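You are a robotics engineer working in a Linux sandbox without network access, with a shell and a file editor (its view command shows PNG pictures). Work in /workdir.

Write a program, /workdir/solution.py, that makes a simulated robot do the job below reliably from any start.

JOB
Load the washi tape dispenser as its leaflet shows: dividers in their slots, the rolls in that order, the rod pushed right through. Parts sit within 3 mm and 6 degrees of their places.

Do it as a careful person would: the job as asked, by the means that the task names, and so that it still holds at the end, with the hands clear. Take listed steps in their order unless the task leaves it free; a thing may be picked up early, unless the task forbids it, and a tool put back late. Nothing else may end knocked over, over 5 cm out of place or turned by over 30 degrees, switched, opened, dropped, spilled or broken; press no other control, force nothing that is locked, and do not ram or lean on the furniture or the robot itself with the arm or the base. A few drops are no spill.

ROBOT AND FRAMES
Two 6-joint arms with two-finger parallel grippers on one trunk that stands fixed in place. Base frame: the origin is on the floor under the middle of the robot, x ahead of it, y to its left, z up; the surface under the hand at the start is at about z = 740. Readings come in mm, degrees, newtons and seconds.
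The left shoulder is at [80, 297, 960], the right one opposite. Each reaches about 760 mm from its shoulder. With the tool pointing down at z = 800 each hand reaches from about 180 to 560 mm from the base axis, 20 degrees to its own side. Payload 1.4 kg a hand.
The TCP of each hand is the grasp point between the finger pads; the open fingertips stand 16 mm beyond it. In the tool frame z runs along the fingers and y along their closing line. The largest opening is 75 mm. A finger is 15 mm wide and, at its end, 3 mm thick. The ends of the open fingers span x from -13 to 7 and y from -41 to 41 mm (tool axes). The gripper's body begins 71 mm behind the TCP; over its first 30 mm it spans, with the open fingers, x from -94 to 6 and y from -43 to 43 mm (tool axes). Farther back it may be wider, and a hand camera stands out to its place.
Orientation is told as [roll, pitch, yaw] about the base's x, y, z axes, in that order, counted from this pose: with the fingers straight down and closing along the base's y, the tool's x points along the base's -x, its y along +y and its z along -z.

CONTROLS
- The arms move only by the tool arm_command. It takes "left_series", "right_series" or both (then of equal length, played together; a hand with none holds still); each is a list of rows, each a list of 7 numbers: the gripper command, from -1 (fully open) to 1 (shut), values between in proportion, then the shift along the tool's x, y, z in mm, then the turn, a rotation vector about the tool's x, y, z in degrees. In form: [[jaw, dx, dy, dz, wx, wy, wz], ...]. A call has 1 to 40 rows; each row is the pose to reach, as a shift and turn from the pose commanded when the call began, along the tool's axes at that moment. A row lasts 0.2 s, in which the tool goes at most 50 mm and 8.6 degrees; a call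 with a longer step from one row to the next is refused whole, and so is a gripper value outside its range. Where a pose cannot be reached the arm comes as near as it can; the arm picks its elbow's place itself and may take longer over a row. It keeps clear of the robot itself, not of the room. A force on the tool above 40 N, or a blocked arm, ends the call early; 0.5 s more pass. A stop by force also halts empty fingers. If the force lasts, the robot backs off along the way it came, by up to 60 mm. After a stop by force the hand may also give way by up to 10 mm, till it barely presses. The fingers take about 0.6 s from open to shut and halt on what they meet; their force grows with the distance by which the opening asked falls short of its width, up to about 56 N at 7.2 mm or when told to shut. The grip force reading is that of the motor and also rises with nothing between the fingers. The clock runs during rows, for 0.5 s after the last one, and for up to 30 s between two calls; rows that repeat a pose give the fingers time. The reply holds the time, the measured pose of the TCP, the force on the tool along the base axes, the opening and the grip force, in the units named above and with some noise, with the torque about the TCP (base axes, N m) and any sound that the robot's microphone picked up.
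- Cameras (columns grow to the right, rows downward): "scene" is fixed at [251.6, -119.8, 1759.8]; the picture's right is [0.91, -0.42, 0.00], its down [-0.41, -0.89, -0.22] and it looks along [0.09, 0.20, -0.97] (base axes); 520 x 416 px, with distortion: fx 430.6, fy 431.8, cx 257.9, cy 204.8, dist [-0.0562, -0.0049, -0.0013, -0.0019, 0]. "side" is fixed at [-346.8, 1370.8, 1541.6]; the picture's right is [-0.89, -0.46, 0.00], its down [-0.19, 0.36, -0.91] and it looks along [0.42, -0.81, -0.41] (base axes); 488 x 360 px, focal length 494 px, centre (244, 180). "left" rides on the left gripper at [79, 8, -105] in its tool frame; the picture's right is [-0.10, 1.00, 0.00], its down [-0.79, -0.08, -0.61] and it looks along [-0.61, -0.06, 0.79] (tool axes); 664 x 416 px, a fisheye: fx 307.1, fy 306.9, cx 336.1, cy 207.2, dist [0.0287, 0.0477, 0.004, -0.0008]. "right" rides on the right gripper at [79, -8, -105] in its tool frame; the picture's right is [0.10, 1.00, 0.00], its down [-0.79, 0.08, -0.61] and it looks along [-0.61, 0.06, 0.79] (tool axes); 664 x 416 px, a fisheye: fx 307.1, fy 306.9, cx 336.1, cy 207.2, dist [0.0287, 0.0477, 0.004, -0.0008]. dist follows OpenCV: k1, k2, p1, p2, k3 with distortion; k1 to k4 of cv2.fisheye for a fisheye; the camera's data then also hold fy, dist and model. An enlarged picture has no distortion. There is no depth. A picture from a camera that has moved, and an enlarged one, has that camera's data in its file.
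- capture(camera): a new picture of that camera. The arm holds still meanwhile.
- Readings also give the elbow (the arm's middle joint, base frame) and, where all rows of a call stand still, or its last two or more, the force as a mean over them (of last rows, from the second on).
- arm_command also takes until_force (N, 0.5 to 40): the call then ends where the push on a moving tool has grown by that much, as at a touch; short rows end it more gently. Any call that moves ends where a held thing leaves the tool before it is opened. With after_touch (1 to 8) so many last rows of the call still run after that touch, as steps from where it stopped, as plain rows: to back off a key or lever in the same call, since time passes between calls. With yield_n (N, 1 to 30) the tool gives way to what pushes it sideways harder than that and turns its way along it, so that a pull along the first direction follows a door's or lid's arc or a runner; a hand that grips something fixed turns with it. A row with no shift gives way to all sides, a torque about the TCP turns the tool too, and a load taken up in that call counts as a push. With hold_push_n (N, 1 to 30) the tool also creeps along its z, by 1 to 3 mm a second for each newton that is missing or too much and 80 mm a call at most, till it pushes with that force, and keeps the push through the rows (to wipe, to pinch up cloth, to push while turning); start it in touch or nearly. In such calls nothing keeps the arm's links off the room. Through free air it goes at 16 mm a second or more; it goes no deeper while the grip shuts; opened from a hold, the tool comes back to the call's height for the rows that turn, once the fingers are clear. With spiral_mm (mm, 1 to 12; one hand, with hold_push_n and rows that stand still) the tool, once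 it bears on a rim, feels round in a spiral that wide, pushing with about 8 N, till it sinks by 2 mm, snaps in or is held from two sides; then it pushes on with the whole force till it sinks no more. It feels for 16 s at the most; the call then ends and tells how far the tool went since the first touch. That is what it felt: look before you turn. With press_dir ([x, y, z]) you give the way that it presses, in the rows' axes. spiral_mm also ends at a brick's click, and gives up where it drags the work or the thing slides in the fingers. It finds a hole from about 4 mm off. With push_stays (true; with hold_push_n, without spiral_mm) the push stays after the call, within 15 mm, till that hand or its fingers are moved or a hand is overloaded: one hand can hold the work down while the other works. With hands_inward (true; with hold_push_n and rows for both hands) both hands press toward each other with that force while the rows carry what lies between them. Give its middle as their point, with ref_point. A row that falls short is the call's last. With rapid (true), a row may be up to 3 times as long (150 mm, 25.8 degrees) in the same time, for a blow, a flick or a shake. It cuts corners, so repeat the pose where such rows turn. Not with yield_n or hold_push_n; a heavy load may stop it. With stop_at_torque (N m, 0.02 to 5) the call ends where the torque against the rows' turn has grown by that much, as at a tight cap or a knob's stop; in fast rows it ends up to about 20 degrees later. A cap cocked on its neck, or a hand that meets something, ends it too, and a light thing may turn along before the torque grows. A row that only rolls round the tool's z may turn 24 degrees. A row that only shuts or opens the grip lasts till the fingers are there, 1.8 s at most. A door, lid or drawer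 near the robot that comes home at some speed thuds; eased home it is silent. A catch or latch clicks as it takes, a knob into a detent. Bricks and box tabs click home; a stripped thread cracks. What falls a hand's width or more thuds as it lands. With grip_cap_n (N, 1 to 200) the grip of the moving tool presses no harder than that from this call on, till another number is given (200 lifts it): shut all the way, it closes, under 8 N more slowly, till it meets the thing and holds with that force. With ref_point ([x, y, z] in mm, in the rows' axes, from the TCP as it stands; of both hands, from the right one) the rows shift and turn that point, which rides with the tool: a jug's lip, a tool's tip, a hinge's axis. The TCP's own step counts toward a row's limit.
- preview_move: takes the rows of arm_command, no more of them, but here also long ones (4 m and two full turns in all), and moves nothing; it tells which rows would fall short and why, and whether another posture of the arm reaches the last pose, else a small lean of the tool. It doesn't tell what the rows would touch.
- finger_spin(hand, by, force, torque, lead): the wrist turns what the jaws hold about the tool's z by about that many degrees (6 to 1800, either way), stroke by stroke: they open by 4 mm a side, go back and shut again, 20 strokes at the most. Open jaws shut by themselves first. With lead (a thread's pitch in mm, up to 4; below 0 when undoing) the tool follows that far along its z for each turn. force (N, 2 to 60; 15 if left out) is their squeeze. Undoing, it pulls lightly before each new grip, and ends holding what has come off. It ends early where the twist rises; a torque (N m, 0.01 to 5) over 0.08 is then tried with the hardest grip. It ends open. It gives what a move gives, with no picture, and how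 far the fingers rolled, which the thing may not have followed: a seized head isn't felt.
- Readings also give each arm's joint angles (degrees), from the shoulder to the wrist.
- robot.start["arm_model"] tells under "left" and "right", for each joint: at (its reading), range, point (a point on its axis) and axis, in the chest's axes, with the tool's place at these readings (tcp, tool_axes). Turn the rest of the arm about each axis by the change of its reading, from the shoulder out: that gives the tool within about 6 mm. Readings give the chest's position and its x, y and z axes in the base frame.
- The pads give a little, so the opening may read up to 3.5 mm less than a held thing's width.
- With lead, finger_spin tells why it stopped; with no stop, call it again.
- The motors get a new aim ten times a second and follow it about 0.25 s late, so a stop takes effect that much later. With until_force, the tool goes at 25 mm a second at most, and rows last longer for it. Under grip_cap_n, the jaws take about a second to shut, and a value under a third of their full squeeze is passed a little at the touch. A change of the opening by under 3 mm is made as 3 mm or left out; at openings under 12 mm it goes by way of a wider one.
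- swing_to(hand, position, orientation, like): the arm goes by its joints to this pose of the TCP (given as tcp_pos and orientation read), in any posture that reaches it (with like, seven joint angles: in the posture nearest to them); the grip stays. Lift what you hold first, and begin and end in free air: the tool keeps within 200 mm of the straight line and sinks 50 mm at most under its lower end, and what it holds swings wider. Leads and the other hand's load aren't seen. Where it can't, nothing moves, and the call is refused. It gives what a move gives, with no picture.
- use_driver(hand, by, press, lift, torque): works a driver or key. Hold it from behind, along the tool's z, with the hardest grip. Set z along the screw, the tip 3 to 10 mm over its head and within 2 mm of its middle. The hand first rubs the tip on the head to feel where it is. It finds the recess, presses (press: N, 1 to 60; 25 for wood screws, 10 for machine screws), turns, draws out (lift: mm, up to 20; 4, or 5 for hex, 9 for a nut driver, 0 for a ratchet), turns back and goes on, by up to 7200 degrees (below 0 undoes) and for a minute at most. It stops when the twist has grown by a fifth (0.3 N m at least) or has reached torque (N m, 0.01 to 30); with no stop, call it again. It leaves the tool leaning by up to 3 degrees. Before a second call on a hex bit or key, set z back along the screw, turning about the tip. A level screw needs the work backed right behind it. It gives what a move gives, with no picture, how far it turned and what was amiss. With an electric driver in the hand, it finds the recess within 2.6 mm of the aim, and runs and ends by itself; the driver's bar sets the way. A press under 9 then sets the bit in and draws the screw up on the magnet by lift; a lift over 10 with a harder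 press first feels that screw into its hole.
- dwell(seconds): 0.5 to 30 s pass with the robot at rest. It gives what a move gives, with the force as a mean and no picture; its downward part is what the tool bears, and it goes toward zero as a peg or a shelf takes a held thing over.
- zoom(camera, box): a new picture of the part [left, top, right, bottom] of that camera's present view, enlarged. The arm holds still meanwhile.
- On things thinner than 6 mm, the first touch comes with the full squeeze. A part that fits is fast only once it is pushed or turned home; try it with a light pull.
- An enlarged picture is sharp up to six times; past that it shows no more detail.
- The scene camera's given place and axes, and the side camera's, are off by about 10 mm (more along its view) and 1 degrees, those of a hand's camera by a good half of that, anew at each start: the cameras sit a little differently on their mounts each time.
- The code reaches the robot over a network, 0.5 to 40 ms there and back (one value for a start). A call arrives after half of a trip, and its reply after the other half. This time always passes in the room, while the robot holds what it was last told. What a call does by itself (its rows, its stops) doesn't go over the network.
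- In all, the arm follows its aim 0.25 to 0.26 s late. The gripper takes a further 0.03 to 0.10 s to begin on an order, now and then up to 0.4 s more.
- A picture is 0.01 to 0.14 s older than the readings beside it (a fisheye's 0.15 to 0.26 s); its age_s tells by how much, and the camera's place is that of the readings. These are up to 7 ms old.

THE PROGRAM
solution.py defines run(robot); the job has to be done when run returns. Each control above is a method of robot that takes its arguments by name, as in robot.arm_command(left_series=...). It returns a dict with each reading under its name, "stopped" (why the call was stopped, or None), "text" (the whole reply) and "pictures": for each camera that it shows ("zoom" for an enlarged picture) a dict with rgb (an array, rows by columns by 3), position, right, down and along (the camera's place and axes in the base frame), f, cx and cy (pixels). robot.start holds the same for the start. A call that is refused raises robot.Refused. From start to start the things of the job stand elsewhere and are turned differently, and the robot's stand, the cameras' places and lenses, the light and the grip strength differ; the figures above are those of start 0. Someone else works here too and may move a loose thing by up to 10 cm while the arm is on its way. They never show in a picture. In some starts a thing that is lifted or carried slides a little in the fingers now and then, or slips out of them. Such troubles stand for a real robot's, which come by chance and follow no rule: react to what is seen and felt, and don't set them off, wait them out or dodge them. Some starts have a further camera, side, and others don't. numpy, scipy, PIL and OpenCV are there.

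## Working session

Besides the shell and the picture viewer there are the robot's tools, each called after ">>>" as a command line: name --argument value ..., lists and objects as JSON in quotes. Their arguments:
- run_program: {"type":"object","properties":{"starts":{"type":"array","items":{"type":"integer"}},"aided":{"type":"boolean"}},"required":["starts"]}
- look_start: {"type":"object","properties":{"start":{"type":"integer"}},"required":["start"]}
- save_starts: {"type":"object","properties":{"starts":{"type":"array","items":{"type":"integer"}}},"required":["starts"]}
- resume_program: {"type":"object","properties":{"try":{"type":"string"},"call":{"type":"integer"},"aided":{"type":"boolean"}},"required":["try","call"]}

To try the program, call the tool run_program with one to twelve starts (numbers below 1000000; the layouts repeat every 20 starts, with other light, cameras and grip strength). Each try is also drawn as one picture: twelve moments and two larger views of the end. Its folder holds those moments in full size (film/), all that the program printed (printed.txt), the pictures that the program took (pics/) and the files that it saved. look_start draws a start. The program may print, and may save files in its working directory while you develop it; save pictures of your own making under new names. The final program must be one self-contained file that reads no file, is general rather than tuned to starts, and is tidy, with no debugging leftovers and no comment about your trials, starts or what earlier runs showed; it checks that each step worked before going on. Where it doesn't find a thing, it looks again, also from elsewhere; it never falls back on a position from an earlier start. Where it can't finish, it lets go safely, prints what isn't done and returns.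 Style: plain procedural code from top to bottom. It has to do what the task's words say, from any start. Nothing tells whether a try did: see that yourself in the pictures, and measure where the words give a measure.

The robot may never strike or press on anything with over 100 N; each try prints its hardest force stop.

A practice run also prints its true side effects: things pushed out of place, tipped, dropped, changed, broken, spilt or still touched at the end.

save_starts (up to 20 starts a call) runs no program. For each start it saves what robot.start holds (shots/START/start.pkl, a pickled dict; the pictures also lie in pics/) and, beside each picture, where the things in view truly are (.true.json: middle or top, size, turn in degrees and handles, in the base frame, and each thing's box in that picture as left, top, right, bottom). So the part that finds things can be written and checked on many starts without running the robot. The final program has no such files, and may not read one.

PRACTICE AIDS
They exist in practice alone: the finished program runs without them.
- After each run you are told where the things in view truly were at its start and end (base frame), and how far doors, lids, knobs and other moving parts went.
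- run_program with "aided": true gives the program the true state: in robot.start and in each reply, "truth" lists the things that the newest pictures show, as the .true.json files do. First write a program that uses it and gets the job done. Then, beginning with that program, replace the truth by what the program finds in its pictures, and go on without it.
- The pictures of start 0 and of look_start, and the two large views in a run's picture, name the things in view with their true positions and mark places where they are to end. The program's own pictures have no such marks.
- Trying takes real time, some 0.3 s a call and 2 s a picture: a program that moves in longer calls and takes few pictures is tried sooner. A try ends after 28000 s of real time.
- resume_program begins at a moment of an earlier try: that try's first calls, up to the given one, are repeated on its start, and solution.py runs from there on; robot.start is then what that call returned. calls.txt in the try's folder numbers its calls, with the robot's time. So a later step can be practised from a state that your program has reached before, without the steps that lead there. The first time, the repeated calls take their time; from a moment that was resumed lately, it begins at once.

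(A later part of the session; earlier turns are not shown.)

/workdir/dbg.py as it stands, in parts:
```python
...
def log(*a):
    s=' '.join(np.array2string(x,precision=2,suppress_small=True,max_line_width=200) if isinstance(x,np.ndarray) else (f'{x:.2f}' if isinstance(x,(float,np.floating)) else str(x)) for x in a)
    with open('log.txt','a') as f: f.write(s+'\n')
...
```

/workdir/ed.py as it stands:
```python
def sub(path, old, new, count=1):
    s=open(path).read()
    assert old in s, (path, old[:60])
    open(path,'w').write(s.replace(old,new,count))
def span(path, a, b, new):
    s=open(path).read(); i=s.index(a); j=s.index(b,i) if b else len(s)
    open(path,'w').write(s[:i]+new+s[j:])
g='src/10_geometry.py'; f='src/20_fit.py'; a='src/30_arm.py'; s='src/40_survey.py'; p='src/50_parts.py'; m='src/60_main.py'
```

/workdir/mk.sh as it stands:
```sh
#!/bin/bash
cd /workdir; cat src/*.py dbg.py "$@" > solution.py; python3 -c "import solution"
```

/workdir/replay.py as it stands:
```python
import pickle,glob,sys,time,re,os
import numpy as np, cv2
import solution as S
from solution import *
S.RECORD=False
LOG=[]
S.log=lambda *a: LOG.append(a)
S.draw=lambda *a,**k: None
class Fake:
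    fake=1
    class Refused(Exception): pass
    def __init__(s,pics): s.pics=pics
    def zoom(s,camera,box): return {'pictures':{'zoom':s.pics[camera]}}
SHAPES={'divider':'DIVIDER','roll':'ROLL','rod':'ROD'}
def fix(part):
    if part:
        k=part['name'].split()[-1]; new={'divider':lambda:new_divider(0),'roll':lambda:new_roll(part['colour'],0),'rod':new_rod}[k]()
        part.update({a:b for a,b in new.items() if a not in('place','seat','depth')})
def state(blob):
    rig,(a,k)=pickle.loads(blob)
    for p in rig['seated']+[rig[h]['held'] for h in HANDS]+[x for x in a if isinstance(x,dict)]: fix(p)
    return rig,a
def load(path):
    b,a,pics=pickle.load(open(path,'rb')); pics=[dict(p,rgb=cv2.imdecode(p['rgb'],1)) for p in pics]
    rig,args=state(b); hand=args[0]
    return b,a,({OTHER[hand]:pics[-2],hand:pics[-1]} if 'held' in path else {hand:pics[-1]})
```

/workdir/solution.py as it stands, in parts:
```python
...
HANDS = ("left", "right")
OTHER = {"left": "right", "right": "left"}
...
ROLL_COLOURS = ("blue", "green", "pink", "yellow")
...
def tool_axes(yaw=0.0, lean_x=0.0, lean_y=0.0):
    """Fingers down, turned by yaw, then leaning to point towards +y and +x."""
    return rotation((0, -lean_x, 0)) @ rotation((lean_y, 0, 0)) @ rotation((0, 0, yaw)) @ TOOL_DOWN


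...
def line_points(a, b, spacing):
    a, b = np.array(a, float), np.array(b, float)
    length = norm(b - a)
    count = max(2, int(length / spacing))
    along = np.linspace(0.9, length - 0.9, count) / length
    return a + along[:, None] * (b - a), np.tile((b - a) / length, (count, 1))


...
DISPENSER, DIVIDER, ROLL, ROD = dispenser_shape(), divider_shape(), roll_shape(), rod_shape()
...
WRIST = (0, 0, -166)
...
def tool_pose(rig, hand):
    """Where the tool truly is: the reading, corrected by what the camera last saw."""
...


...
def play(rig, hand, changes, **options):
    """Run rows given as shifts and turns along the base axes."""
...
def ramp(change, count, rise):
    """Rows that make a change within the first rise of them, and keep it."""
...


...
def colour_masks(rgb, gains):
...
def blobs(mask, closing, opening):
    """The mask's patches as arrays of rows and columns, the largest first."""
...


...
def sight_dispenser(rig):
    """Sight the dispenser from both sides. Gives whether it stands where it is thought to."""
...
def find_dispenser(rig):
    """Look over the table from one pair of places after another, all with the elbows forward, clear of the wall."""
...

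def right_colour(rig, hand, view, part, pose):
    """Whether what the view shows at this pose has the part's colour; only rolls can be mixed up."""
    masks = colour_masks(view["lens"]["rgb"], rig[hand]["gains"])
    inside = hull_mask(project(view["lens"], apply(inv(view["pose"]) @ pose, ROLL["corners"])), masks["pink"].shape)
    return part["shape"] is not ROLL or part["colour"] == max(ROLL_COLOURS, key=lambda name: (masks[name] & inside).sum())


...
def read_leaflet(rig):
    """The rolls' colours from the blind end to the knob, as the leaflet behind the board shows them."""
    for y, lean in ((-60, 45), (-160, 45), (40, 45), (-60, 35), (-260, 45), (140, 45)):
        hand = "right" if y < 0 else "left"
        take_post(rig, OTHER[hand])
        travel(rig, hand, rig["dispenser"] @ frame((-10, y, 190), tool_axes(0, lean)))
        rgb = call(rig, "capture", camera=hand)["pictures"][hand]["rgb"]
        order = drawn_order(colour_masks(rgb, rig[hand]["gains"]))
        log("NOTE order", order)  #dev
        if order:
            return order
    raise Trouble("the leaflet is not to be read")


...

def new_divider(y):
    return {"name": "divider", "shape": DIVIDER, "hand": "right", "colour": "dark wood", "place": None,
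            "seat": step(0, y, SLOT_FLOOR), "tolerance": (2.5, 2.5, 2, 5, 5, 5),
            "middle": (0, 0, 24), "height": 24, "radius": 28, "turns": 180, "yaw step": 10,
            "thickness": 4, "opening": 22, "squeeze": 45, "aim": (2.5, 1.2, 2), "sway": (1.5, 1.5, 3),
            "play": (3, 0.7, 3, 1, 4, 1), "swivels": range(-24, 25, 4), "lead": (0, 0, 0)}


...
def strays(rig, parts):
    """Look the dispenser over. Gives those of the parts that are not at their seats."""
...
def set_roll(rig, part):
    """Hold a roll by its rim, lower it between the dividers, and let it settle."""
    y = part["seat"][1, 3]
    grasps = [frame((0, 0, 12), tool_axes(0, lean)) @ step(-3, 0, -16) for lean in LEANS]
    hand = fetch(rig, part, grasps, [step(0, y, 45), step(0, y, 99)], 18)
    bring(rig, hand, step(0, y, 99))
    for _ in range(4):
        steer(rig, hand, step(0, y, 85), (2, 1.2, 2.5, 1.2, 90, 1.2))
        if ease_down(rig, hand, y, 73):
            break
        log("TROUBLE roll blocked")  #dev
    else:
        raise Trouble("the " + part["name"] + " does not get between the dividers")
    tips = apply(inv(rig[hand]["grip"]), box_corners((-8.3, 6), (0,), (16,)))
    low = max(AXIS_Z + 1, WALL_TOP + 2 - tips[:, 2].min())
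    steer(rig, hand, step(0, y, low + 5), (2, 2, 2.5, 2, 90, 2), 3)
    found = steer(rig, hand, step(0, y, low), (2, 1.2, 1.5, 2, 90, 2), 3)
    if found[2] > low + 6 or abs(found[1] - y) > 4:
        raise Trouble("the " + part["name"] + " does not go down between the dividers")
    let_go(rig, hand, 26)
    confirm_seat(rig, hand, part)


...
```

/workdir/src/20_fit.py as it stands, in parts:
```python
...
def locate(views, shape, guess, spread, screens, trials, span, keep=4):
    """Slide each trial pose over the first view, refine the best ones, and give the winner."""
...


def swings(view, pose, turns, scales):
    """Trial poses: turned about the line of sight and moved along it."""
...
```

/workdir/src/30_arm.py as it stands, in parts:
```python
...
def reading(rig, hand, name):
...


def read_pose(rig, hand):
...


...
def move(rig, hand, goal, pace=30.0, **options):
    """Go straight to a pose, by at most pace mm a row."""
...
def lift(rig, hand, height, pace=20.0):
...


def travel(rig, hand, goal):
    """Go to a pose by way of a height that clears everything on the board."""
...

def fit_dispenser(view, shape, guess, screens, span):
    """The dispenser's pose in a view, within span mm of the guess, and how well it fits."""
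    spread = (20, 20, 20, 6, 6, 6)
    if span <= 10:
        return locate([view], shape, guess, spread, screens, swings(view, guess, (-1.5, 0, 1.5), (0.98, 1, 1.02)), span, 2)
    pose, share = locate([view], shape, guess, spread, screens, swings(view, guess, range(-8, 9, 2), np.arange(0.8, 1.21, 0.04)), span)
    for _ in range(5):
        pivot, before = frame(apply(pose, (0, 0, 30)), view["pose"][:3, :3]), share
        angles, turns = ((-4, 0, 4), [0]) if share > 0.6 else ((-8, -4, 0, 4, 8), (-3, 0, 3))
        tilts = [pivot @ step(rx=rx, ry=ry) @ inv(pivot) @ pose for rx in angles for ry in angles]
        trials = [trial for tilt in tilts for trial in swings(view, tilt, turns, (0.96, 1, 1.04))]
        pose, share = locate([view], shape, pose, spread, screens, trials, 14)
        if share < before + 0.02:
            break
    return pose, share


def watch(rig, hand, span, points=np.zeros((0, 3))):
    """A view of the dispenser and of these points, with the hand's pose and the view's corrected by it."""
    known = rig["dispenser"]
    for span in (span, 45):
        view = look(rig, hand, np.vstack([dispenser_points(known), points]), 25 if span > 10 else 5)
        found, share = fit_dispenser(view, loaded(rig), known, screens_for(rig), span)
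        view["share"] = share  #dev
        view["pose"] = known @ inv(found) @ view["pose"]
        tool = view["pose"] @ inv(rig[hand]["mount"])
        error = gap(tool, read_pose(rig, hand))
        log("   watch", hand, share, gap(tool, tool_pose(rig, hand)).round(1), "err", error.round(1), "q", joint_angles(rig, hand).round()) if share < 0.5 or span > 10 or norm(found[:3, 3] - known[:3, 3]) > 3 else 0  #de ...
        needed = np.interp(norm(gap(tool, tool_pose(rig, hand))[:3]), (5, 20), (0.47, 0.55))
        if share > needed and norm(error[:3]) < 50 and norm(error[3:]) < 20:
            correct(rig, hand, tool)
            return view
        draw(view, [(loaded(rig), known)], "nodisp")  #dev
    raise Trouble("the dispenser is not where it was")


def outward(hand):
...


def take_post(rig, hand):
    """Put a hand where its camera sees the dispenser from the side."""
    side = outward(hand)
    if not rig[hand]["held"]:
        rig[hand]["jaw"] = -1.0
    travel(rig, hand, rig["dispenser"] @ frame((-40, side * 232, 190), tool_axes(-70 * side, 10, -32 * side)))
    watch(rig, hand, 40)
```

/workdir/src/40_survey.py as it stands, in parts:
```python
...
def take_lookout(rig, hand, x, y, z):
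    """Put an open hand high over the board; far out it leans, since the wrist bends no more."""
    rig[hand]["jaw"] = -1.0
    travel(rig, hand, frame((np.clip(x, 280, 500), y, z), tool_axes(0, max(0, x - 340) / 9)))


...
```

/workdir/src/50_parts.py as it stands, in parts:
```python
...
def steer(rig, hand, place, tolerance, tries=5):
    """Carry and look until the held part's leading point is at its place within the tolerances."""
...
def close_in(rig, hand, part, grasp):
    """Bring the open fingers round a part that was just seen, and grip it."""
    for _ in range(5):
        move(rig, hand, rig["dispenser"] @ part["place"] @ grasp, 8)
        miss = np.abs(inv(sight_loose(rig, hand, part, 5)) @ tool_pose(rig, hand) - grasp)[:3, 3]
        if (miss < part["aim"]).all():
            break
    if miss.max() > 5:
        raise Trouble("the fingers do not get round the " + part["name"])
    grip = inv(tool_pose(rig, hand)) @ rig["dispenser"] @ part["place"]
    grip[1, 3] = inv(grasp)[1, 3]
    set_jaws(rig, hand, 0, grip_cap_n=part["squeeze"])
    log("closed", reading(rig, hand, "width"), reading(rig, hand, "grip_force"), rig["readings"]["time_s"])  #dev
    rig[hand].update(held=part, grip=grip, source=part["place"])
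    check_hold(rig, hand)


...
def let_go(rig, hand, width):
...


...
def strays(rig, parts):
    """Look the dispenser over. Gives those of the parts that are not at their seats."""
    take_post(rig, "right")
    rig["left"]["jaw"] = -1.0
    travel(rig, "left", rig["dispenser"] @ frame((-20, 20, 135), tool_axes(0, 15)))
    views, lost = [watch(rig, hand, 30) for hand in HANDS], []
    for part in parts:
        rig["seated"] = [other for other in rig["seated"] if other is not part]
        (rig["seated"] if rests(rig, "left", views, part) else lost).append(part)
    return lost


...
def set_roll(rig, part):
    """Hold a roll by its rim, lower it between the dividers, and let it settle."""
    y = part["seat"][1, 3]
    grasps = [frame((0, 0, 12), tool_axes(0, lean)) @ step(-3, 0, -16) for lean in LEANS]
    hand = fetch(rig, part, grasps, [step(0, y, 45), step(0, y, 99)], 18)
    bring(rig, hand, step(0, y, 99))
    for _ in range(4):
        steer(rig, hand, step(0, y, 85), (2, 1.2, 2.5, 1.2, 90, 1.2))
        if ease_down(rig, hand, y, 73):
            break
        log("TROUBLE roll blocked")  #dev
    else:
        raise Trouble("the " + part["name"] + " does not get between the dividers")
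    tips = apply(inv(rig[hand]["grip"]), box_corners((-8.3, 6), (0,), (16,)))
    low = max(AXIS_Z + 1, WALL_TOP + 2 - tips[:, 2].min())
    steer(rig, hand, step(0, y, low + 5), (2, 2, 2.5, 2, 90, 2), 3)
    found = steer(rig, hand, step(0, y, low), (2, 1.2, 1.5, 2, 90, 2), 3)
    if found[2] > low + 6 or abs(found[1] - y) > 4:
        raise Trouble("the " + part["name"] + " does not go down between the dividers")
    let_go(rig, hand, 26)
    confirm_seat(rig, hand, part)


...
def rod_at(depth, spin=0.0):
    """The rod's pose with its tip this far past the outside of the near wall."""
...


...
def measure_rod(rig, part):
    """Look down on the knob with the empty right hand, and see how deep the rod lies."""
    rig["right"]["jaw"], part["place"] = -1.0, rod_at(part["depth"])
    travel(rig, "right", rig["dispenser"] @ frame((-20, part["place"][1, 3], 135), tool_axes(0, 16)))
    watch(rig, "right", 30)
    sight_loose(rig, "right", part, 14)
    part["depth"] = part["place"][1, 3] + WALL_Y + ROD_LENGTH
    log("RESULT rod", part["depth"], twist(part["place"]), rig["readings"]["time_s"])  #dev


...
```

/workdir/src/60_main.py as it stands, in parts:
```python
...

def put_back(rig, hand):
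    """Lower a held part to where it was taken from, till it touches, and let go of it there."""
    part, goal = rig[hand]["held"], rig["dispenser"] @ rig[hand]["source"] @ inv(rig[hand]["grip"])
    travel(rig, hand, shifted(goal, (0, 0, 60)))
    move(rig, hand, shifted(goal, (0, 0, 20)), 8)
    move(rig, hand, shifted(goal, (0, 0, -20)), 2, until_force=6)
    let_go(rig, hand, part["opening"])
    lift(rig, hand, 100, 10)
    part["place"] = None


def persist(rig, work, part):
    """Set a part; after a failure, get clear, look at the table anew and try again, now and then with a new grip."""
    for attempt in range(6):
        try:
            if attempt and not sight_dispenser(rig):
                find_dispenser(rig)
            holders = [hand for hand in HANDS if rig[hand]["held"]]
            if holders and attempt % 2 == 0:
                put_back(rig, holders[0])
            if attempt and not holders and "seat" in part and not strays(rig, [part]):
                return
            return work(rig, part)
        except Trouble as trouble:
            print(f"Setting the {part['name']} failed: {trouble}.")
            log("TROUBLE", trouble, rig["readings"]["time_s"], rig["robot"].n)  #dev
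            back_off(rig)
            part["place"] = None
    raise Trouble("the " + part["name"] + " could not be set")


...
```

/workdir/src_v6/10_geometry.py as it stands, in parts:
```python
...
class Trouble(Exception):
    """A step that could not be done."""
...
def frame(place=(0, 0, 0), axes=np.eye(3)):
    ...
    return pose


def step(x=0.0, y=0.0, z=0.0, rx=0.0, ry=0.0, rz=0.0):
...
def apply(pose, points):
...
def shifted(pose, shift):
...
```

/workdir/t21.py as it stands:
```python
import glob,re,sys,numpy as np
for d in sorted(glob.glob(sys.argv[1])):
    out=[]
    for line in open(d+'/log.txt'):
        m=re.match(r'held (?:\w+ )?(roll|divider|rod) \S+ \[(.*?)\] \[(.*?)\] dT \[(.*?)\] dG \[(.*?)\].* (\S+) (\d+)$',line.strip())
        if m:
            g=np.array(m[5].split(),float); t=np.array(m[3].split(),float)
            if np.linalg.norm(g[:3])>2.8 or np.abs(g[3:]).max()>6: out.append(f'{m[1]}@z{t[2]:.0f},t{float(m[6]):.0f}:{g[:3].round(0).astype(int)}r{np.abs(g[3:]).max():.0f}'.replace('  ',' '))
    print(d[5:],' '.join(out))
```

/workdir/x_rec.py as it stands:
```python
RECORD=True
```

```bash
cd /workdir && cat > e9.py <<'EOF'
from ed import *
span(a,'''def fit_dispenser''','''def watch''','''def tilts(view, pose, angle):
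    """Trial poses of the dispenser: as it is, then tilted towards and away from the camera."""
    pivot = frame(apply(pose, (0, 0, 30)), view["pose"][:3, :3])
    return [pivot @ step(rx=rx, ry=ry) @ inv(pivot) @ pose for rx in (0, -angle, angle) for ry in (0, -angle, angle)]


def fit_dispenser(view, shape, guess, screens, span):
    """The dispenser's pose in a view, within span mm of the guess, and how well it fits."""
    spread, fits = (20, 20, 20, 6, 6, 6), []
    if span <= 10:
        return locate([view], shape, guess, spread, screens, swings(view, guess, (-1.5, 0, 1.5), (0.98, 1, 1.02)), span, 2)
    for start in tilts(view, guess, 6):
        trials = swings(view, start, range(-8, 9, 2), np.arange(0.8, 1.21, 0.04))
        pose, share = locate([view], shape, guess, spread, screens, trials, span)
        for _ in range(4):
            trials = [trial for tilt in tilts(view, pose, 4) for trial in swings(view, tilt, [0], (0.97, 1, 1.03))]
            before, (pose, share) = share, locate([view], shape, pose, spread, screens, trials, 8)
            if share < before + 0.02:
                break
        fits.append((pose, share))
        if share > 0.6:
            break
    return max(fits, key=lambda fit: fit[1])


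''')
EOF
python3 e9.py; ./mk.sh x_rec.py; export OMP_NUM_THREADS=1; python3 t23.py 20 7 13 v | tr -s ' '
```

```text
side 79 of 79
own 78 of 79
time 2.6246028082280217 false shares [0.37] true [0.53 0.588 0.7 ]
start84/r137 1 blue roll False 0.37 [35.7 4.4 -6.5 -6.5 -7.5 -2.7]
```

```bash
cd /workdir && cat > t24.py <<'EOF'
import glob,re,sys,numpy as np
X=[]
for d in sorted(glob.glob('runs/0[23][0279]*')):
    try: L=open(d+'/log.txt').read().splitlines()
    except: continue
    last=None;first={};fin={}
    for l in L:
        m=re.match(r'held (\w+) roll \S+ \[(.*?)\] \[(.*?)\] dT .* F \[(.*?)\]',l)
        if m: last=(m[1],np.array(m[3].split(),float),np.array(m[4].split(),float))
        m=re.match(r'RESULT (\w+) roll (\S+) \[(.*?)\]',l)
        if m:
            v=np.array(m[3].split(),float)
            if last and last[0]==m[1]: first[m[1]]=(last,v); last=None
            fin[m[1]]=v
    for c,(h,v) in first.items():
        y=dict(pink=1.5,yellow=.5,green=-.5,blue=-1.5)[c]*28.65
        X.append((y,h[1][1]-y,h[1][2],h[1][3],h[1][5],h[2][1],v[1],fin[c][1],v[3],v[5]))
X=np.array(X); np.set_printoptions(precision=2,suppress=True,linewidth=150)
print(len(X),'bay dy z rx rz Fy y1 yfin rx1 rz1'); print(X.mean(0)); print(X.std(0)); print(np.corrcoef(X.T)[6]); print(np.corrcoef(X.T)[7])
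print(X[np.argsort(-np.abs(X[:,7]))[:8]])
EOF
python3 t24.py
```

```text
124 bay dy z rx rz Fy y1 yfin rx1 rz1
[ 0.    0.05 47.26  0.04 -0.14 -0.22  0.03  0.22  0.13 -0.19]
[32.03  0.63  1.33  0.32  0.29  1.7   0.89  0.95  0.42  0.52]
[-0.03  0.83 -0.07  0.25  0.21  0.09  1.    0.93  0.23  0.34]
[-0.08  0.76 -0.06  0.21  0.14  0.08  0.93  1.    0.1   0.24]
[[-42.97   0.83  48.75   0.18   0.05  -0.4    2.19   2.38  -0.32   0.19]
 [-14.32   1.68  48.98   0.9    0.26   3.5    2.29   2.24   0.09   0.49]
 [-42.97   0.67  48.19  -0.17  -0.16  -1.2    1.68   2.09   0.34   0.18]
 [ 14.32  -0.85  45.09  -0.25   0.17   0.4   -1.29  -1.96   0.29  -0.61]
 [ 14.32  -1.04  46.81  -0.05  -0.03   1.1   -2.23  -1.94   0.08  -0.89]
 [-14.32   1.    46.62   0.06   0.05  -0.7    1.89   1.88   0.82  -0.29]
 [ 42.97  -0.78  46.5   -0.58  -0.92  -1.8   -2.31  -1.83  -1.02  -1.  ]
 [ 14.32   0.56  48.23   0.36  -0.28  -1.2    1.7    1.82   0.39   0.19]]
```

```bash
cd /workdir && cat > e10.py <<'EOF'
from ed import *
sub(p,'steer(rig, hand, step(0, y, low), (2, 1.2, 1.5, 2, 90, 2), 3)','steer(rig, hand, step(0, y, low), (2, 0.7, 1.5, 2, 90, 2))')
sub(a,'''def take_post(rig, hand):
    """Put a hand where its camera sees the dispenser from the side."""
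    side = outward(hand)
    if not rig[hand]["held"]:
        rig[hand]["jaw"] = -1.0
''','''def clear_view(rig, hand):
    """Have an empty hand open wide with its next move, out of its camera's way."""
    if not rig[hand]["held"]:
        rig[hand]["jaw"] = -1.0


def take_post(rig, hand):
    """Put a hand where its camera sees the dispenser from the side."""
    side = outward(hand)
    clear_view(rig, hand)
''')
sub(s,'''    """Put an open hand high over the board; far out it leans, since the wrist bends no more."""
    rig[hand]["jaw"] = -1.0
''','''    """Put a hand high over the board; far out it leans, since the wrist bends no more."""
    clear_view(rig, hand)
''')
sub(p,'''    take_post(rig, "right")
    rig["left"]["jaw"] = -1.0
''','''    take_post(rig, "right")
    clear_view(rig, "left")
''')
sub(p,'''    rig["right"]["jaw"], part["place"] = -1.0, rod_at(part["depth"])
''','''    part["place"] = rod_at(part["depth"])
    clear_view(rig, "right")
''')
sub(m,'''            rig[hand]["jaw"] = -1.0
''','''            clear_view(rig, hand)
''')
sub(p,'''    rig[hand].update(held=part, grip=grip, source=part["place"])''','''    rig[hand].update(held=part, grip=grip, source=read_pose(rig, hand) @ grip)''')
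span(m,'def put_back','def persist','''def put_back(rig, hand):
    """Lower a held part to where the arm's readings say that it was taken from, and let go of it there."""
    part, goal = rig[hand]["held"], rig[hand]["source"] @ inv(rig[hand]["grip"])
    rig[hand]["offsets"] = np.zeros(12)
    travel(rig, hand, shifted(goal, (0, 0, 60)))
    for height in (30, 20, 15, 12, 9, 6, 3, 0):
        move(rig, hand, shifted(goal, (0, 0, height)), 5)
        if reading(rig, hand, "contact_force")[2] > 8:
            break
    let_go(rig, hand, part["opening"])
    lift(rig, hand, 100, 10)
    part["place"] = None


''')
sub(m,'if holders and attempt % 2 == 0:','if holders and attempt == 3:')
sub(m,'try again, now and then with a new grip.','try again, in the end with a new grip.')
EOF
python3 e10.py; cat > x_t.py <<'EOF'
_bring=bring; _state={}
def bring(rig,hand,place):
    part=rig[hand]["held"]; k=_state[part["name"]]=_state.get(part["name"],0)+1
    log("NOTE bring",part["name"],k)
    if part["name"]=="divider" and k==1:
        rig["dispenser"]=shifted(rig["dispenser"],(55,-70,0)) @ step(rz=12)
    if (part["name"],k) in (("divider",4),("yellow roll",1),("rod",1)):
        _bring(rig,hand,place); put_back(rig,hand); raise Trouble("test put back")
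    if part["name"]=="green roll" and k==1:
        rig["dispenser"]=shifted(rig["dispenser"],(-25,25,0))
    _bring(rig,hand,place)
EOF
./mk.sh x_t.py
```

```text
(no output)
```

>>> run_program --starts '[83,73]'

```text
start 83: the program ran to its end; ended at 818 s after 690 calls; force stops 0; side effects: none; picture: runs/033_start83/film.png
truly, at the start (base frame, mm): wooden divider middle [384.0, -304.0, 772.0], turned -90.0 degrees; wooden divider middle [384.0, -344.0, 772.0], turned -90.0 degrees; wooden divider middle [384.0, -384.0, 772.0], turned -90.0 degrees; pink washi roll middle [354.0, 92.0, 771.0], turned 0.0 degrees; yellow washi roll middle [354.0, 196.0, 771.0], turned 0.0 degrees; green washi roll middle [354.0, 40.0, 771.0], turned 0.0 degrees; blue washi roll middle [354.0, 144.0, 771.0], turned 0.0 degrees; knobbed rod middle [249.0, -341.0, 766.0], turned 1.0 degrees; tape dispenser middle [350.0, -84.0, 776.0], turned -90.0 degrees; tape project board middle [334.0, -104.0, 753.0], turned -90.0 degrees; dispenser leaflet middle [662.0, -58.0, 873.0], turned -99.0 degrees
truly, at the end (base frame, mm): wooden divider middle [370.0, -88.0, 780.0], turned -91.0 degrees; wooden divider middle [370.0, -58.0, 780.0], turned -92.0 degrees; wooden divider middle [369.0, -117.0, 780.0], turned -92.0 degrees; pink washi roll middle [371.0, -45.0, 785.0], turned -2.0 degrees; yellow washi roll middle [370.0, -73.0, 785.0], turned 178.0 degrees; green washi roll middle [370.0, -102.0, 785.0], turned -1.0 degrees; blue washi roll middle [369.0, -132.0, 785.0], turned 178.0 degrees; knobbed rod middle [369.0, -100.0, 785.0], turned -2.0 degrees; tape dispenser middle [356.0, -87.0, 776.0], turned -92.0 degrees; tape project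 board middle [335.0, -105.0, 753.0], turned -90.0 degrees; dispenser leaflet middle [662.0, -58.0, 873.0], turned -99.0 degrees
Setting the divider failed: the dispenser is not where it was.
Setting the divider failed: test put back.
Setting the yellow roll failed: test put back.
Setting the rod failed: test put back.
Done: the dispenser holds its dividers, the rolls pink, yellow, green, blue and the rod.

start 73: the program ran to its end; ended at 853 s after 729 calls; force stops 0; side effects: none; picture: runs/033_start73/film.png
truly, at the start (base frame, mm): wooden divider middle [534.0, -204.0, 772.0], turned -90.0 degrees; wooden divider middle [534.0, -244.0, 772.0], turned -90.0 degrees; wooden divider middle [534.0, -284.0, 772.0], turned -90.0 degrees; pink washi roll middle [504.0, 192.0, 771.0], turned 0.0 degrees; yellow washi roll middle [504.0, 296.0, 771.0], turned 0.0 degrees; green washi roll middle [504.0, 140.0, 771.0], turned 0.0 degrees; blue washi roll middle [504.0, 244.0, 771.0], turned 0.0 degrees; knobbed rod middle [399.0, -241.0, 766.0], turned 1.0 degrees
truly, at the end (base frame, mm): wooden divider middle [521.0, 10.0, 780.0], turned -93.0 degrees; wooden divider middle [520.0, -19.0, 780.0], turned -93.0 degrees; wooden divider middle [523.0, 39.0, 780.0], turned -93.0 degrees; pink washi roll middle [523.0, 54.0, 785.0], turned -1.0 degrees; yellow washi roll middle [522.0, 25.0, 785.0], turned -1.0 degrees; green washi roll middle [520.0, -4.0, 785.0], turned -3.0 degrees; blue washi roll middle [519.0, -32.0, 785.0], turned -3.0 degrees; knobbed rod middle [520.0, -2.0, 785.0], turned 178.0 degrees
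Setting the divider failed: the dispenser is not where it was.
Setting the divider failed: test put back.
Setting the yellow roll failed: test put back.
Setting the rod failed: test put back.
Done: the dispenser holds its dividers, the rolls pink, yellow, green, blue and the rod.
```

```bash
cd /workdir && for s in 83 73; do ./sm $s | grep -vE "^RESULT (div|.* roll)|NOTE (order|bring)" | cut -c1-150; done; cat src/60_main.py
```

```text
== /workdir/runs/033_start83
NOTE dispenser [364.5 -87.5 748. 0. 0. 0.7] [-0.6 0.2 -0.1 0.5 -0.8 1.2 0.4 0.3 0.2 -0.2 0.4 0.1] [-0.3 -0. -0.2 -0. 0.4 0.1 0. -0.4 0.1 -0. 0.1 -0.]
TROUBLE the dispenser is not where it was 42.30 39
NOTE dispenser [364.3 -87.5 748. 0. 0. 0.7] [-0.6 0.2 -0.1 0.5 -0.8 1.2 0.4 0.3 0.2 -0.2 0.4 0.1] [-0.3 -0.1 -0.2 -0. 0.5 0.2 0. -0.4 0.2 0. 0.1 -0.]
TROUBLE test put back 230.30 181
TROUBLE test put back 397.50 331
TROUBLE test put back 617.80 537
braced [-2.74 -0.53 -0.22 0.44 0.63 -0.53] [-2.8 12.6 22.1] 4.9
RESULT rod 69.00 [0.91 -120.9 36.35 0.22 0. -0.27] 733.80
RESULT rod 125.27 [2.33 -64.63 33.06 1.05 -0. 0.71] 798.40
1:2 1:5 1:6 1:8 3:10 4:10 6:13 10:13 19:14 33:12 43:16 53:17 58:21 59:22 72:18 67:0 70:4 70:7 70:8 70:10 71:13 73:12 78:15 81:16 84:14 86:18 113:11 12
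== /workdir/runs/033_start73
NOTE short left 6.90 elbow: [269.9, 169.1, 1094.0] left hand out of reach, approached as far as the arm can: row 8 (row 8: joint 4 at its end (1 is at
NOTE dispenser [516.5 13.2 748. 0. 0. 1.6] [0.5 0.2 -0. 0.5 0.4 0.7 0.4 -0.5 0.2 0.3 0.3 0.1] [0.5 -0.3 -0.2 -0.5 1.2 -0. -0.2 0.6 -0. -0.4 -0.2 -0.2]
TROUBLE the dispenser is not where it was 42.80 39
NOTE short right 74.60 bow: [320.9, -298.9, 1068.1] right hand out of reach, approached as far as the arm can: row 9 (row 9: joint 4 at its end (1 is 
NOTE short left 96.60 elbow: [269.0, 165.9, 1092.9] left hand out of reach, approached as far as the arm can: row 8 (row 8: joint 4 at its end (1 is a
NOTE dispenser [516.5 13.9 748. 0. 0. 1.7] [0.4 0.2 0. 0.5 0.4 0.7 0.4 -0.5 0.2 0.2 0.3 0.1] [0.5 -0.3 -0.2 -0.5 1.2 -0.1 -0.2 0.6 -0. -0.4 -0.2 -0.2]
TROUBLE test put back 235.70 186
TROUBLE test put back 395.10 338
TROUBLE test put back 613.90 548
NOTE dispenser [523.5 15.4 748. 0. 0. 3.] [0.4 0.2 0. 0.3 0.5 1.1 0.3 -0.7 0. 0.3 0.2 0.3] [0.5 -0.2 -0.3 -1. 1.4 -0.3 -0. 0.4 -0. -0.3 -0.3 0.1]
braced [-2.54 -0.69 0.64 0.29 0.95 -0.84] [-9.4 11.8 20.] 5.6
RESULT rod 65.29 [1.02 -124.61 36.74 -0.42 0. -0.35] 771.50
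RESULT rod 125.07 [3.14 -64.83 32.45 0.4 0. 0.32] 830.50
3:0 5:6 6:5 6:6 7:9 9:10 13:9 23:9 36:11 44:14 62:12 69:12 71:17 60:1 66:2 66:5 66:8 67:8 67:11 67:13 71:11 72:14 83:14 87:16 94:14 106:15 120:16 125:
# ---------------------------------------------------------------- the job

def back_off(rig):
    """Get both hands up and away after a step has failed. A held part comes along unless it may be stuck."""
    for hand in HANDS[::-1]:
        part, width = rig[hand]["held"], float(reading(rig, hand, "width"))
        if part and part.get("depth"):
            let_go(rig, hand, 44)
        elif part and part["shape"] is DIVIDER and lower_corners(rig, hand)[:, 2].mean() < SLOT_TOP - 4:
            let_go(rig, hand, 15)
        elif part and not 0.55 * part["thickness"] < width < part["thickness"] + 5:
            let_go(rig, hand, max(width + 8, part["opening"]))
        elif part and part["shape"] is ROD:
            play(rig, hand, ramp(np.r_[-15 * rig["dispenser"][:3, 1], 0, 0, 0], 6, 5))
        for _ in range(2):
            rise = max(5, BOARD_Z + 160 - tool_pose(rig, hand)[2, 3])
            if not play(rig, hand, ramp([0, 0, rise, 0, 0, 0], 14, 13))["stopped"]:
                break
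    rig["braced"] = False


def put_back(rig, hand):
    """Lower a held part to where the arm's readings say that it was taken from, and let go of it there."""
    part, goal = rig[hand]["held"], rig[hand]["source"] @ inv(rig[hand]["grip"])
    rig[hand]["offsets"] = np.zeros(12)
    travel(rig, hand, shifted(goal, (0, 0, 60)))
    for height in (30, 20, 15, 12, 9, 6, 3, 0):
        move(rig, hand, shifted(goal, (0, 0, height)), 5)
        if reading(rig, hand, "contact_force")[2] > 8:
            break
    let_go(rig, hand, part["opening"])
    lift(rig, hand, 100, 10)
    part["place"] = None


def persist(rig, work, part):
    """Set a part; after a failure, get clear, look at the table anew and try again, in the end with a new grip."""
    for attempt in range(6):
        try:
            if attempt and not sight_dispenser(rig):
                find_dispenser(rig)
            holders = [hand for hand in HANDS if rig[hand]["held"]]
            if holders and attempt == 3:
                put_back(rig, holders[0])
            if attempt and not holders and "seat" in part and not strays(rig, [part]):
                return
            return work(rig, part)
        except Trouble as trouble:
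            print(f"Setting the {part['name']} failed: {trouble}.")
            log("TROUBLE", trouble, rig["readings"]["time_s"], rig["robot"].n)  #dev
            back_off(rig)
            part["place"] = None
    raise Trouble("the " + part["name"] + " could not be set")


def run(robot):
    robot = Counted(robot)  #dev
    rig = new_rig(robot)
    undone = ["reading the leaflet", "the dividers", "the rolls", "the rod"]
    try:
        find_dispenser(rig)
        order = read_leaflet(rig)
        undone.pop(0)
        dividers = [new_divider(y) for y in (PITCH, 0, -PITCH)]
        for divider in dividers:
            persist(rig, set_divider, divider)
        undone.pop(0)
        checkpoint(rig, "div")  #dev
        rolls = [new_roll(colour, bay * PITCH) for colour, bay in zip(order, (1.5, 0.5, -0.5, -1.5))]
        for roll in rolls:
            persist(rig, set_roll, roll)
        for roll in strays(rig, rolls):
            log("TROUBLE stray", roll["name"])  #dev
            persist(rig, set_roll, roll)
        undone.pop(0)
        checkpoint(rig, "rolls")  #dev
        persist(rig, set_rod, new_rod())
        undone = ["the last look"]
        undone = ["the " + part["name"] for part in strays(rig, dividers + rolls)]
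        if undone:
            raise Trouble("a part has left its seat")
        print("Done: the dispenser holds its dividers, the rolls", ", ".join(order), "and the rod.")
    except Trouble as trouble:
        print(f"Stopped, as {trouble}. Not done: {', '.join(undone)}.")
    for hand in HANDS:
        try:
            if rig[hand]["held"]:
                put_back(rig, hand)
            clear_view(rig, hand)
            travel(rig, hand, rig[hand]["home"])
        except Trouble as trouble:
            print(f"The {hand} hand could not get clear: {trouble}.")
```

```bash
cd /workdir && sed -i 's/np.linalg.norm(g\[:3\])>2.8/np.linalg.norm(g[:3])>2.5 and not (m[1]=="rod" and t[2]<42 and t[1]>-66)/' t21.py && python3 t21.py 'runs/03[23]*' && python3 t21.py 'runs/029*' && python3 t21.py 'runs/025*'
```

```text
032_start74 divider@z30,t52:[-1 0 -2]r0 divider@z28,t56:[1 0 2]r0
032_start75 
032_start77 divider@z23,t179:[0 0 2]r1 divider@z21,t182:[ 0 0 -3]r1
032_start78 divider@z69,t45:[ 2 0 -4]r3
032_start79 
032_start80 
032_start81 divider@z28,t82:[2 1 0]r2 divider@z29,t85:[-2 0 1]r0
032_start82 roll@z50,t296:[ 0 0 -4]r0
032_start83 
032_start84 
032_start85 roll@z69,t325:[ 0 1 -4]r1
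032_start86 
033_start73 
033_start83 divider@z70,t106:[ 2 0 -7]r4
029_start54 divider@z75,t98:[3 0 0]r1 divider@z29,t104:[3 0 0]r2
029_start63 divider@z72,t45:[ 6 0 -3]r2 divider@z75,t100:[ 3 0 -2]r1 divider@z61,t103:[3 0 0]r1
029_start64 divider@z69,t95:[ 1 0 -4]r3 divider@z29,t100:[ 2 0 -4]r2 roll@z85,t332:[ 2 0 -1]r0 roll@z84,t333:[-2 0 -2]r0
029_start65 divider@z56,t47:[ 0 0 -4]r1 roll@z93,t242:[ 1 0 -6]r1 roll@z89,t330:[ 1 0 -3]r1
025_start49 divider@z75,t41:[3 0 0]r0 divider@z74,t82:[ 3 0 -1]r0
025_start50 divider@z73,t42:[3 0 0]r1 divider@z71,t140:[3 0 0]r2
025_start51 divider@z70,t43:[ 4 0 -1]r2 divider@z72,t147:[ 4 0 -4]r3 roll@z91,t231:[ 2 0 -5]r0
025_start52 divider@z75,t49:[ 4 1 -1]r2 divider@z68,t103:[ 2 0 -2]r2 divider@z60,t106:[ 2 0 -5]r1 divider@z76,t151:[ 4 0 -2]r2
025_start53 divider@z76,t44:[3 0 0]r1 divider@z78,t98:[4 0 2]r1 divider@z79,t158:[3 0 0]r1
025_start54 divider@z76,t43:[9 0 1]r2 divider@z73,t88:[13 0 -3]r3 divider@z74,t136:[15 5 -2]r4
025_start55 
025_start56 roll@z79,t195:[-3 0 1]r0 roll@z77,t197:[-10  5 15]r1 roll@z77,t200:[ 6 1 16]r1 roll@z37,t203:[ 4 -7 -11]r1 roll@z33,t206:[13 -2 -8]r10 roll@z89,t240:[ 3 -2 -8]r4 roll@z94,t258:[ 2 0 -1]r2
```

```bash
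cd /workdir && cat > e11.py <<'EOF'
from ed import *
sub(s,'''def right_colour(''','''def take_bearings(rig):
    """Put both hands at their posts, and look for the dispenser anew if it has gone from its place."""
    if not sight_dispenser(rig):
        find_dispenser(rig)


def right_colour(''')
sub(s,'''        hand = "right" if y < 0 else "left"
        take_post(rig, OTHER[hand])
''','''        hand = "right" if y < 0 else "left"
        take_bearings(rig)
''')
sub(p,'''    take_post(rig, "right")
    clear_view(rig, "left")
''','''    take_bearings(rig)
''')
sub(m,'''            if attempt and not sight_dispenser(rig):
                find_dispenser(rig)
            holders = [hand for hand in HANDS if rig[hand]["held"]]
            if holders and attempt == 3:
                put_back(rig, holders[0])
            if attempt and not holders and "seat" in part and not strays(rig, [part]):
                return
''','''            holders = [hand for hand in HANDS if rig[hand]["held"]]
            if holders and attempt == 3:
                put_back(rig, holders[0])
            if attempt and (holders or part["shape"] is ROD):
                take_bearings(rig)
            elif attempt and not strays(rig, [part]):
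                return
''')
sub(p,'grasps = [frame((0, 0, 12), tool_axes(0, lean))','grasps = [frame((0, 0, 9.5), tool_axes(0, lean))')
EOF
python3 e11.py; cat > fin.sh <<'EOF'
#!/bin/bash
cd /workdir; cat src/*.py | grep -v '#dev$' > solution.py; python3 -c "import solution"; python3 -m pyflakes solution.py 2>/dev/null; grep -nE "log\(|draw\(|checkpoint|Counted" solution.py; wc -l solution.py
EOF
chmod +x fin.sh; ./fin.sh; awk 'length>120 {print FILENAME": "FNR": "length}' solution.py | wc -l; awk 'length>120 {print FNR": "$0}' solution.py
```

```text
1470 solution.py
11
271:                 pieces.append(line_points(*[(radius * np.cos(angle), y, radius * np.sin(angle)) for y in (y0, y1)], 1.5))
317:     strength = np.where((here > before) & (here >= after) & (here > view["least"]), np.sqrt(np.clip(here / 14, 0, 1)), 0)
663:         return locate([view], shape, guess, spread, screens, swings(view, guess, (-1.5, 0, 1.5), (0.98, 1, 1.02)), span, 2)
737:     count, labels, stats, _ = cv2.connectedComponentsWithStats(cv2.morphologyEx(mask, cv2.MORPH_OPEN, np.ones((opening, opening))))
764:     read, seen = (np.array([apply(pose(rig, hand), WRIST) for hand in hands]) * (1, 1, 0) for pose in (read_pose, tool_pose))
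840:     return part["shape"] is not ROLL or part["colour"] == max(ROLL_COLOURS, key=lambda name: (masks[name] & inside).sum())
899:     patches = [[(len(patch), *patch.mean(0)) for patch in blobs(masks[colour] & sheet, 3, 2)] for colour in ROLL_COLOURS]
905:         if max(np.abs(np.diff(along[order]) - pitch).max(), np.abs(across).max()) > pitch / 4 or areas.min() < pitch ** 2 / 3:
1153:             keep = np.array([(-0.4 * moved[corner, 0], 0, np.clip(0.6 * (force - 4), -2, 2)), (0, 0.5 * (moved[1, 2] - moved[0, 2]), 0)])
1278:     """Bring the tip before the hole. Each try ends with a move along the rod, so the joints' friction acts as in the push."""
1279:     goal, back = rig["dispenser"] @ shifted(rod_at(-1.5, spin), (aside[0], 0, aside[1])), np.r_[-9 * rig["dispenser"][:3, 1], 0, 0, 0]
```

```bash
cd /workdir && cat > e12.py <<'EOF'
from ed import *
sub(f,'''                pieces.append(line_points(*[(radius * np.cos(angle), y, radius * np.sin(angle)) for y in (y0, y1)], 1.5))
''','''                x, z = radius * np.cos(angle), radius * np.sin(angle)
                pieces.append(line_points((x, y0, z), (x, y1, z), 1.5))
''')
sub(f,'''    strength = np.where((here > before) & (here >= after) & (here > view["least"]), np.sqrt(np.clip(here / 14, 0, 1)), 0)
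''','''    peaks = (here > before) & (here >= after) & (here > view["least"])
    strength = np.where(peaks, np.sqrt(np.clip(here / 14, 0, 1)), 0)
''')
sub(a,'''        return locate([view], shape, guess, spread, screens, swings(view, guess, (-1.5, 0, 1.5), (0.98, 1, 1.02)), span, 2)
''','''        trials = swings(view, guess, (-1.5, 0, 1.5), (0.98, 1, 1.02))
        return locate([view], shape, guess, spread, screens, trials, span, 2)
''')
sub(a,'''            before, (pose, share) = share, locate([view], shape, pose, spread, screens, trials, 8)
''','''            before = share
            pose, share = locate([view], shape, pose, spread, screens, trials, 8)
''')
sub(s,'''    count, labels, stats, _ = cv2.connectedComponentsWithStats(cv2.morphologyEx(mask, cv2.MORPH_OPEN, np.ones((opening, opening))))
''','''    mask = cv2.morphologyEx(mask, cv2.MORPH_OPEN, np.ones((opening, opening)))
    _, labels, stats, _ = cv2.connectedComponentsWithStats(mask)
''')
sub(s,'''    read, seen = (np.array([apply(pose(rig, hand), WRIST) for hand in hands]) * (1, 1, 0) for pose in (read_pose, tool_pose))
''','''    read = np.array([apply(read_pose(rig, hand), WRIST) for hand in hands]) * (1, 1, 0)
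    seen = np.array([apply(tool_pose(rig, hand), WRIST) for hand in hands]) * (1, 1, 0)
''')
sub(s,'''    masks = colour_masks(view["lens"]["rgb"], rig[hand]["gains"])
    inside''','''    if part["shape"] is not ROLL:
        return True
    masks = colour_masks(view["lens"]["rgb"], rig[hand]["gains"])
    inside''')
sub(s,'''    return part["shape"] is not ROLL or part["colour"] == max(''','''    return part["colour"] == max(''')
sub(s,'''for patch in blobs(masks[colour] & sheet, 3, 2)] for colour in ROLL_COLOURS]''','''for patch in blobs(masks[name] & sheet, 3, 2)] for name in ROLL_COLOURS]''')
sub(s,'''        if max(np.abs(np.diff(along[order]) - pitch).max(), np.abs(across).max()) > pitch / 4 or areas.min() < pitch ** 2 / 3:
''','''        uneven = max(np.abs(np.diff(along[order]) - pitch).max(), np.abs(across).max())
        if uneven > pitch / 4 or areas.min() < pitch ** 2 / 3:
''')
sub(p,'''            keep = np.array([(-0.4 * moved[corner, 0], 0, np.clip(0.6 * (force - 4), -2, 2)), (0, 0.5 * (moved[1, 2] - moved[0, 2]), 0)])
            play(rig, hand, ramp((keep @ axes.T).ravel() + np.sign(reach) * stride, 3, 3))
''','''            shift = axes @ (-0.4 * moved[corner, 0], 0, np.clip(0.6 * (force - 4), -2, 2))
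            turn = axes @ (0, 0.5 * (moved[1, 2] - moved[0, 2]), 0)
            play(rig, hand, ramp(np.r_[shift, turn] + np.sign(reach) * stride, 3, 3))
''')
sub(p,'''    """Bring the tip before the hole. Each try ends with a move along the rod, so the joints' friction acts as in the push."""
    goal, back = rig["dispenser"] @ shifted(rod_at(-1.5, spin), (aside[0], 0, aside[1])), np.r_[-9 * rig["dispenser"][:3, 1], 0, 0, 0]
''','''    """Bring the tip before the hole. Each move ends along the rod, so the joints' friction acts as in the push."""
    goal = rig["dispenser"] @ shifted(rod_at(-1.5, spin), (aside[0], 0, aside[1]))
    back = np.r_[-9 * rig["dispenser"][:3, 1], 0, 0, 0]
''')
sub(p,'''def new_divider(y):''','''# What a part's entries mean:
#   place, seat, tolerance: its pose now and at the end, in the dispenser's frame, and how near is near enough
#   middle, height, radius, turns, yaw step: how it is looked for as it stands on the board
#   thickness, opening, squeeze, aim: how it is gripped, and how nearly the fingers have to be placed for that
#   sway: how far it may be turned as it stands
#   play, swivels: how far it may shift and turn in the fingers, and the turns that are tried when it has slid
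#   lead: the point of it that is steered

def new_divider(y):''')
sub(m,'''        undone = ["the last look"]
''','''        undone = ["the last look at the parts"]
''')
EOF
python3 e12.py; ./fin.sh; awk 'length>120 {print FNR": "$0}' solution.py; python3 - <<'EOF'
import ast,re
src=open('/workdir/solution.py').read(); t=ast.parse(src)
for n in t.body:
    names=[n.name] if isinstance(n,(ast.FunctionDef,ast.ClassDef)) else [x.id for tg in getattr(n,'targets',[]) for x in ast.walk(tg) if isinstance(x,ast.Name)]
    for k in names:
        if len(re.findall(r'\b'+k+r'\b',src))<2: print('unused',k)
    if isinstance(n,ast.FunctionDef):
        st={x.id for x in ast.walk(n) if isinstance(x,ast.Name) and isinstance(x.ctx,ast.Store)}|{a.arg for a in n.args.args}
        ld={x.id for x in ast.walk(n) if isinstance(x,ast.Name) and isinstance(x.ctx,ast.Load)}
        if st-ld-{'_'}: print(n.name,st-ld-{'_'})
for k in sorted(set(re.findall(r'"([a-z ]+)":',src))):
    if src.count('"'+k+'"')-len(re.findall('"'+k+'":',src))<1: print('key',k)
EOF
grep -n "#" solution.py | cut -c1-140
```

```text
1489 solution.py
unused run
key fisheye
20:# The dispenser's frame lies on the board under the middle of the trough,
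21:# x away from the cutter, y along the rod towards the blind hole.
30:# Hue from, hue to, least saturation.
40:# ---------------------------------------------------------------- poses
88:# ---------------------------------------------------------------- edge models
215:# ---------------------------------------------------------------- fitting models to pictures
450:# ---------------------------------------------------------------- the arms
454:# Likely sizes of an arm's offsets: one in each joint, then a shift and a turn that are the same everywhere.
605:# ---------------------------------------------------------------- looking with a hand
716:# ---------------------------------------------------------------- finding things by their colours
936:# ---------------------------------------------------------------- holding and steering a part
938:# What a part's entries mean:
939:#   place, seat, tolerance: its pose now and at the end, in the dispenser's frame, and how near is near enough
940:#   middle, height, radius, turns, yaw step: how it is looked for as it stands on the board
941:#   thickness, opening, squeeze, aim: how it is gripped, and how nearly the fingers have to be placed for that
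942:#   sway: how far it may be turned as it stands
943:#   play, swivels: how far it may shift and turn in the fingers, and the turns that are tried when it has slid
944:#   lead: the point of it that is steered
1150:# ---------------------------------------------------------------- dividers and rolls
1237:# ---------------------------------------------------------------- the rod
1403:# ---------------------------------------------------------------- the job
```

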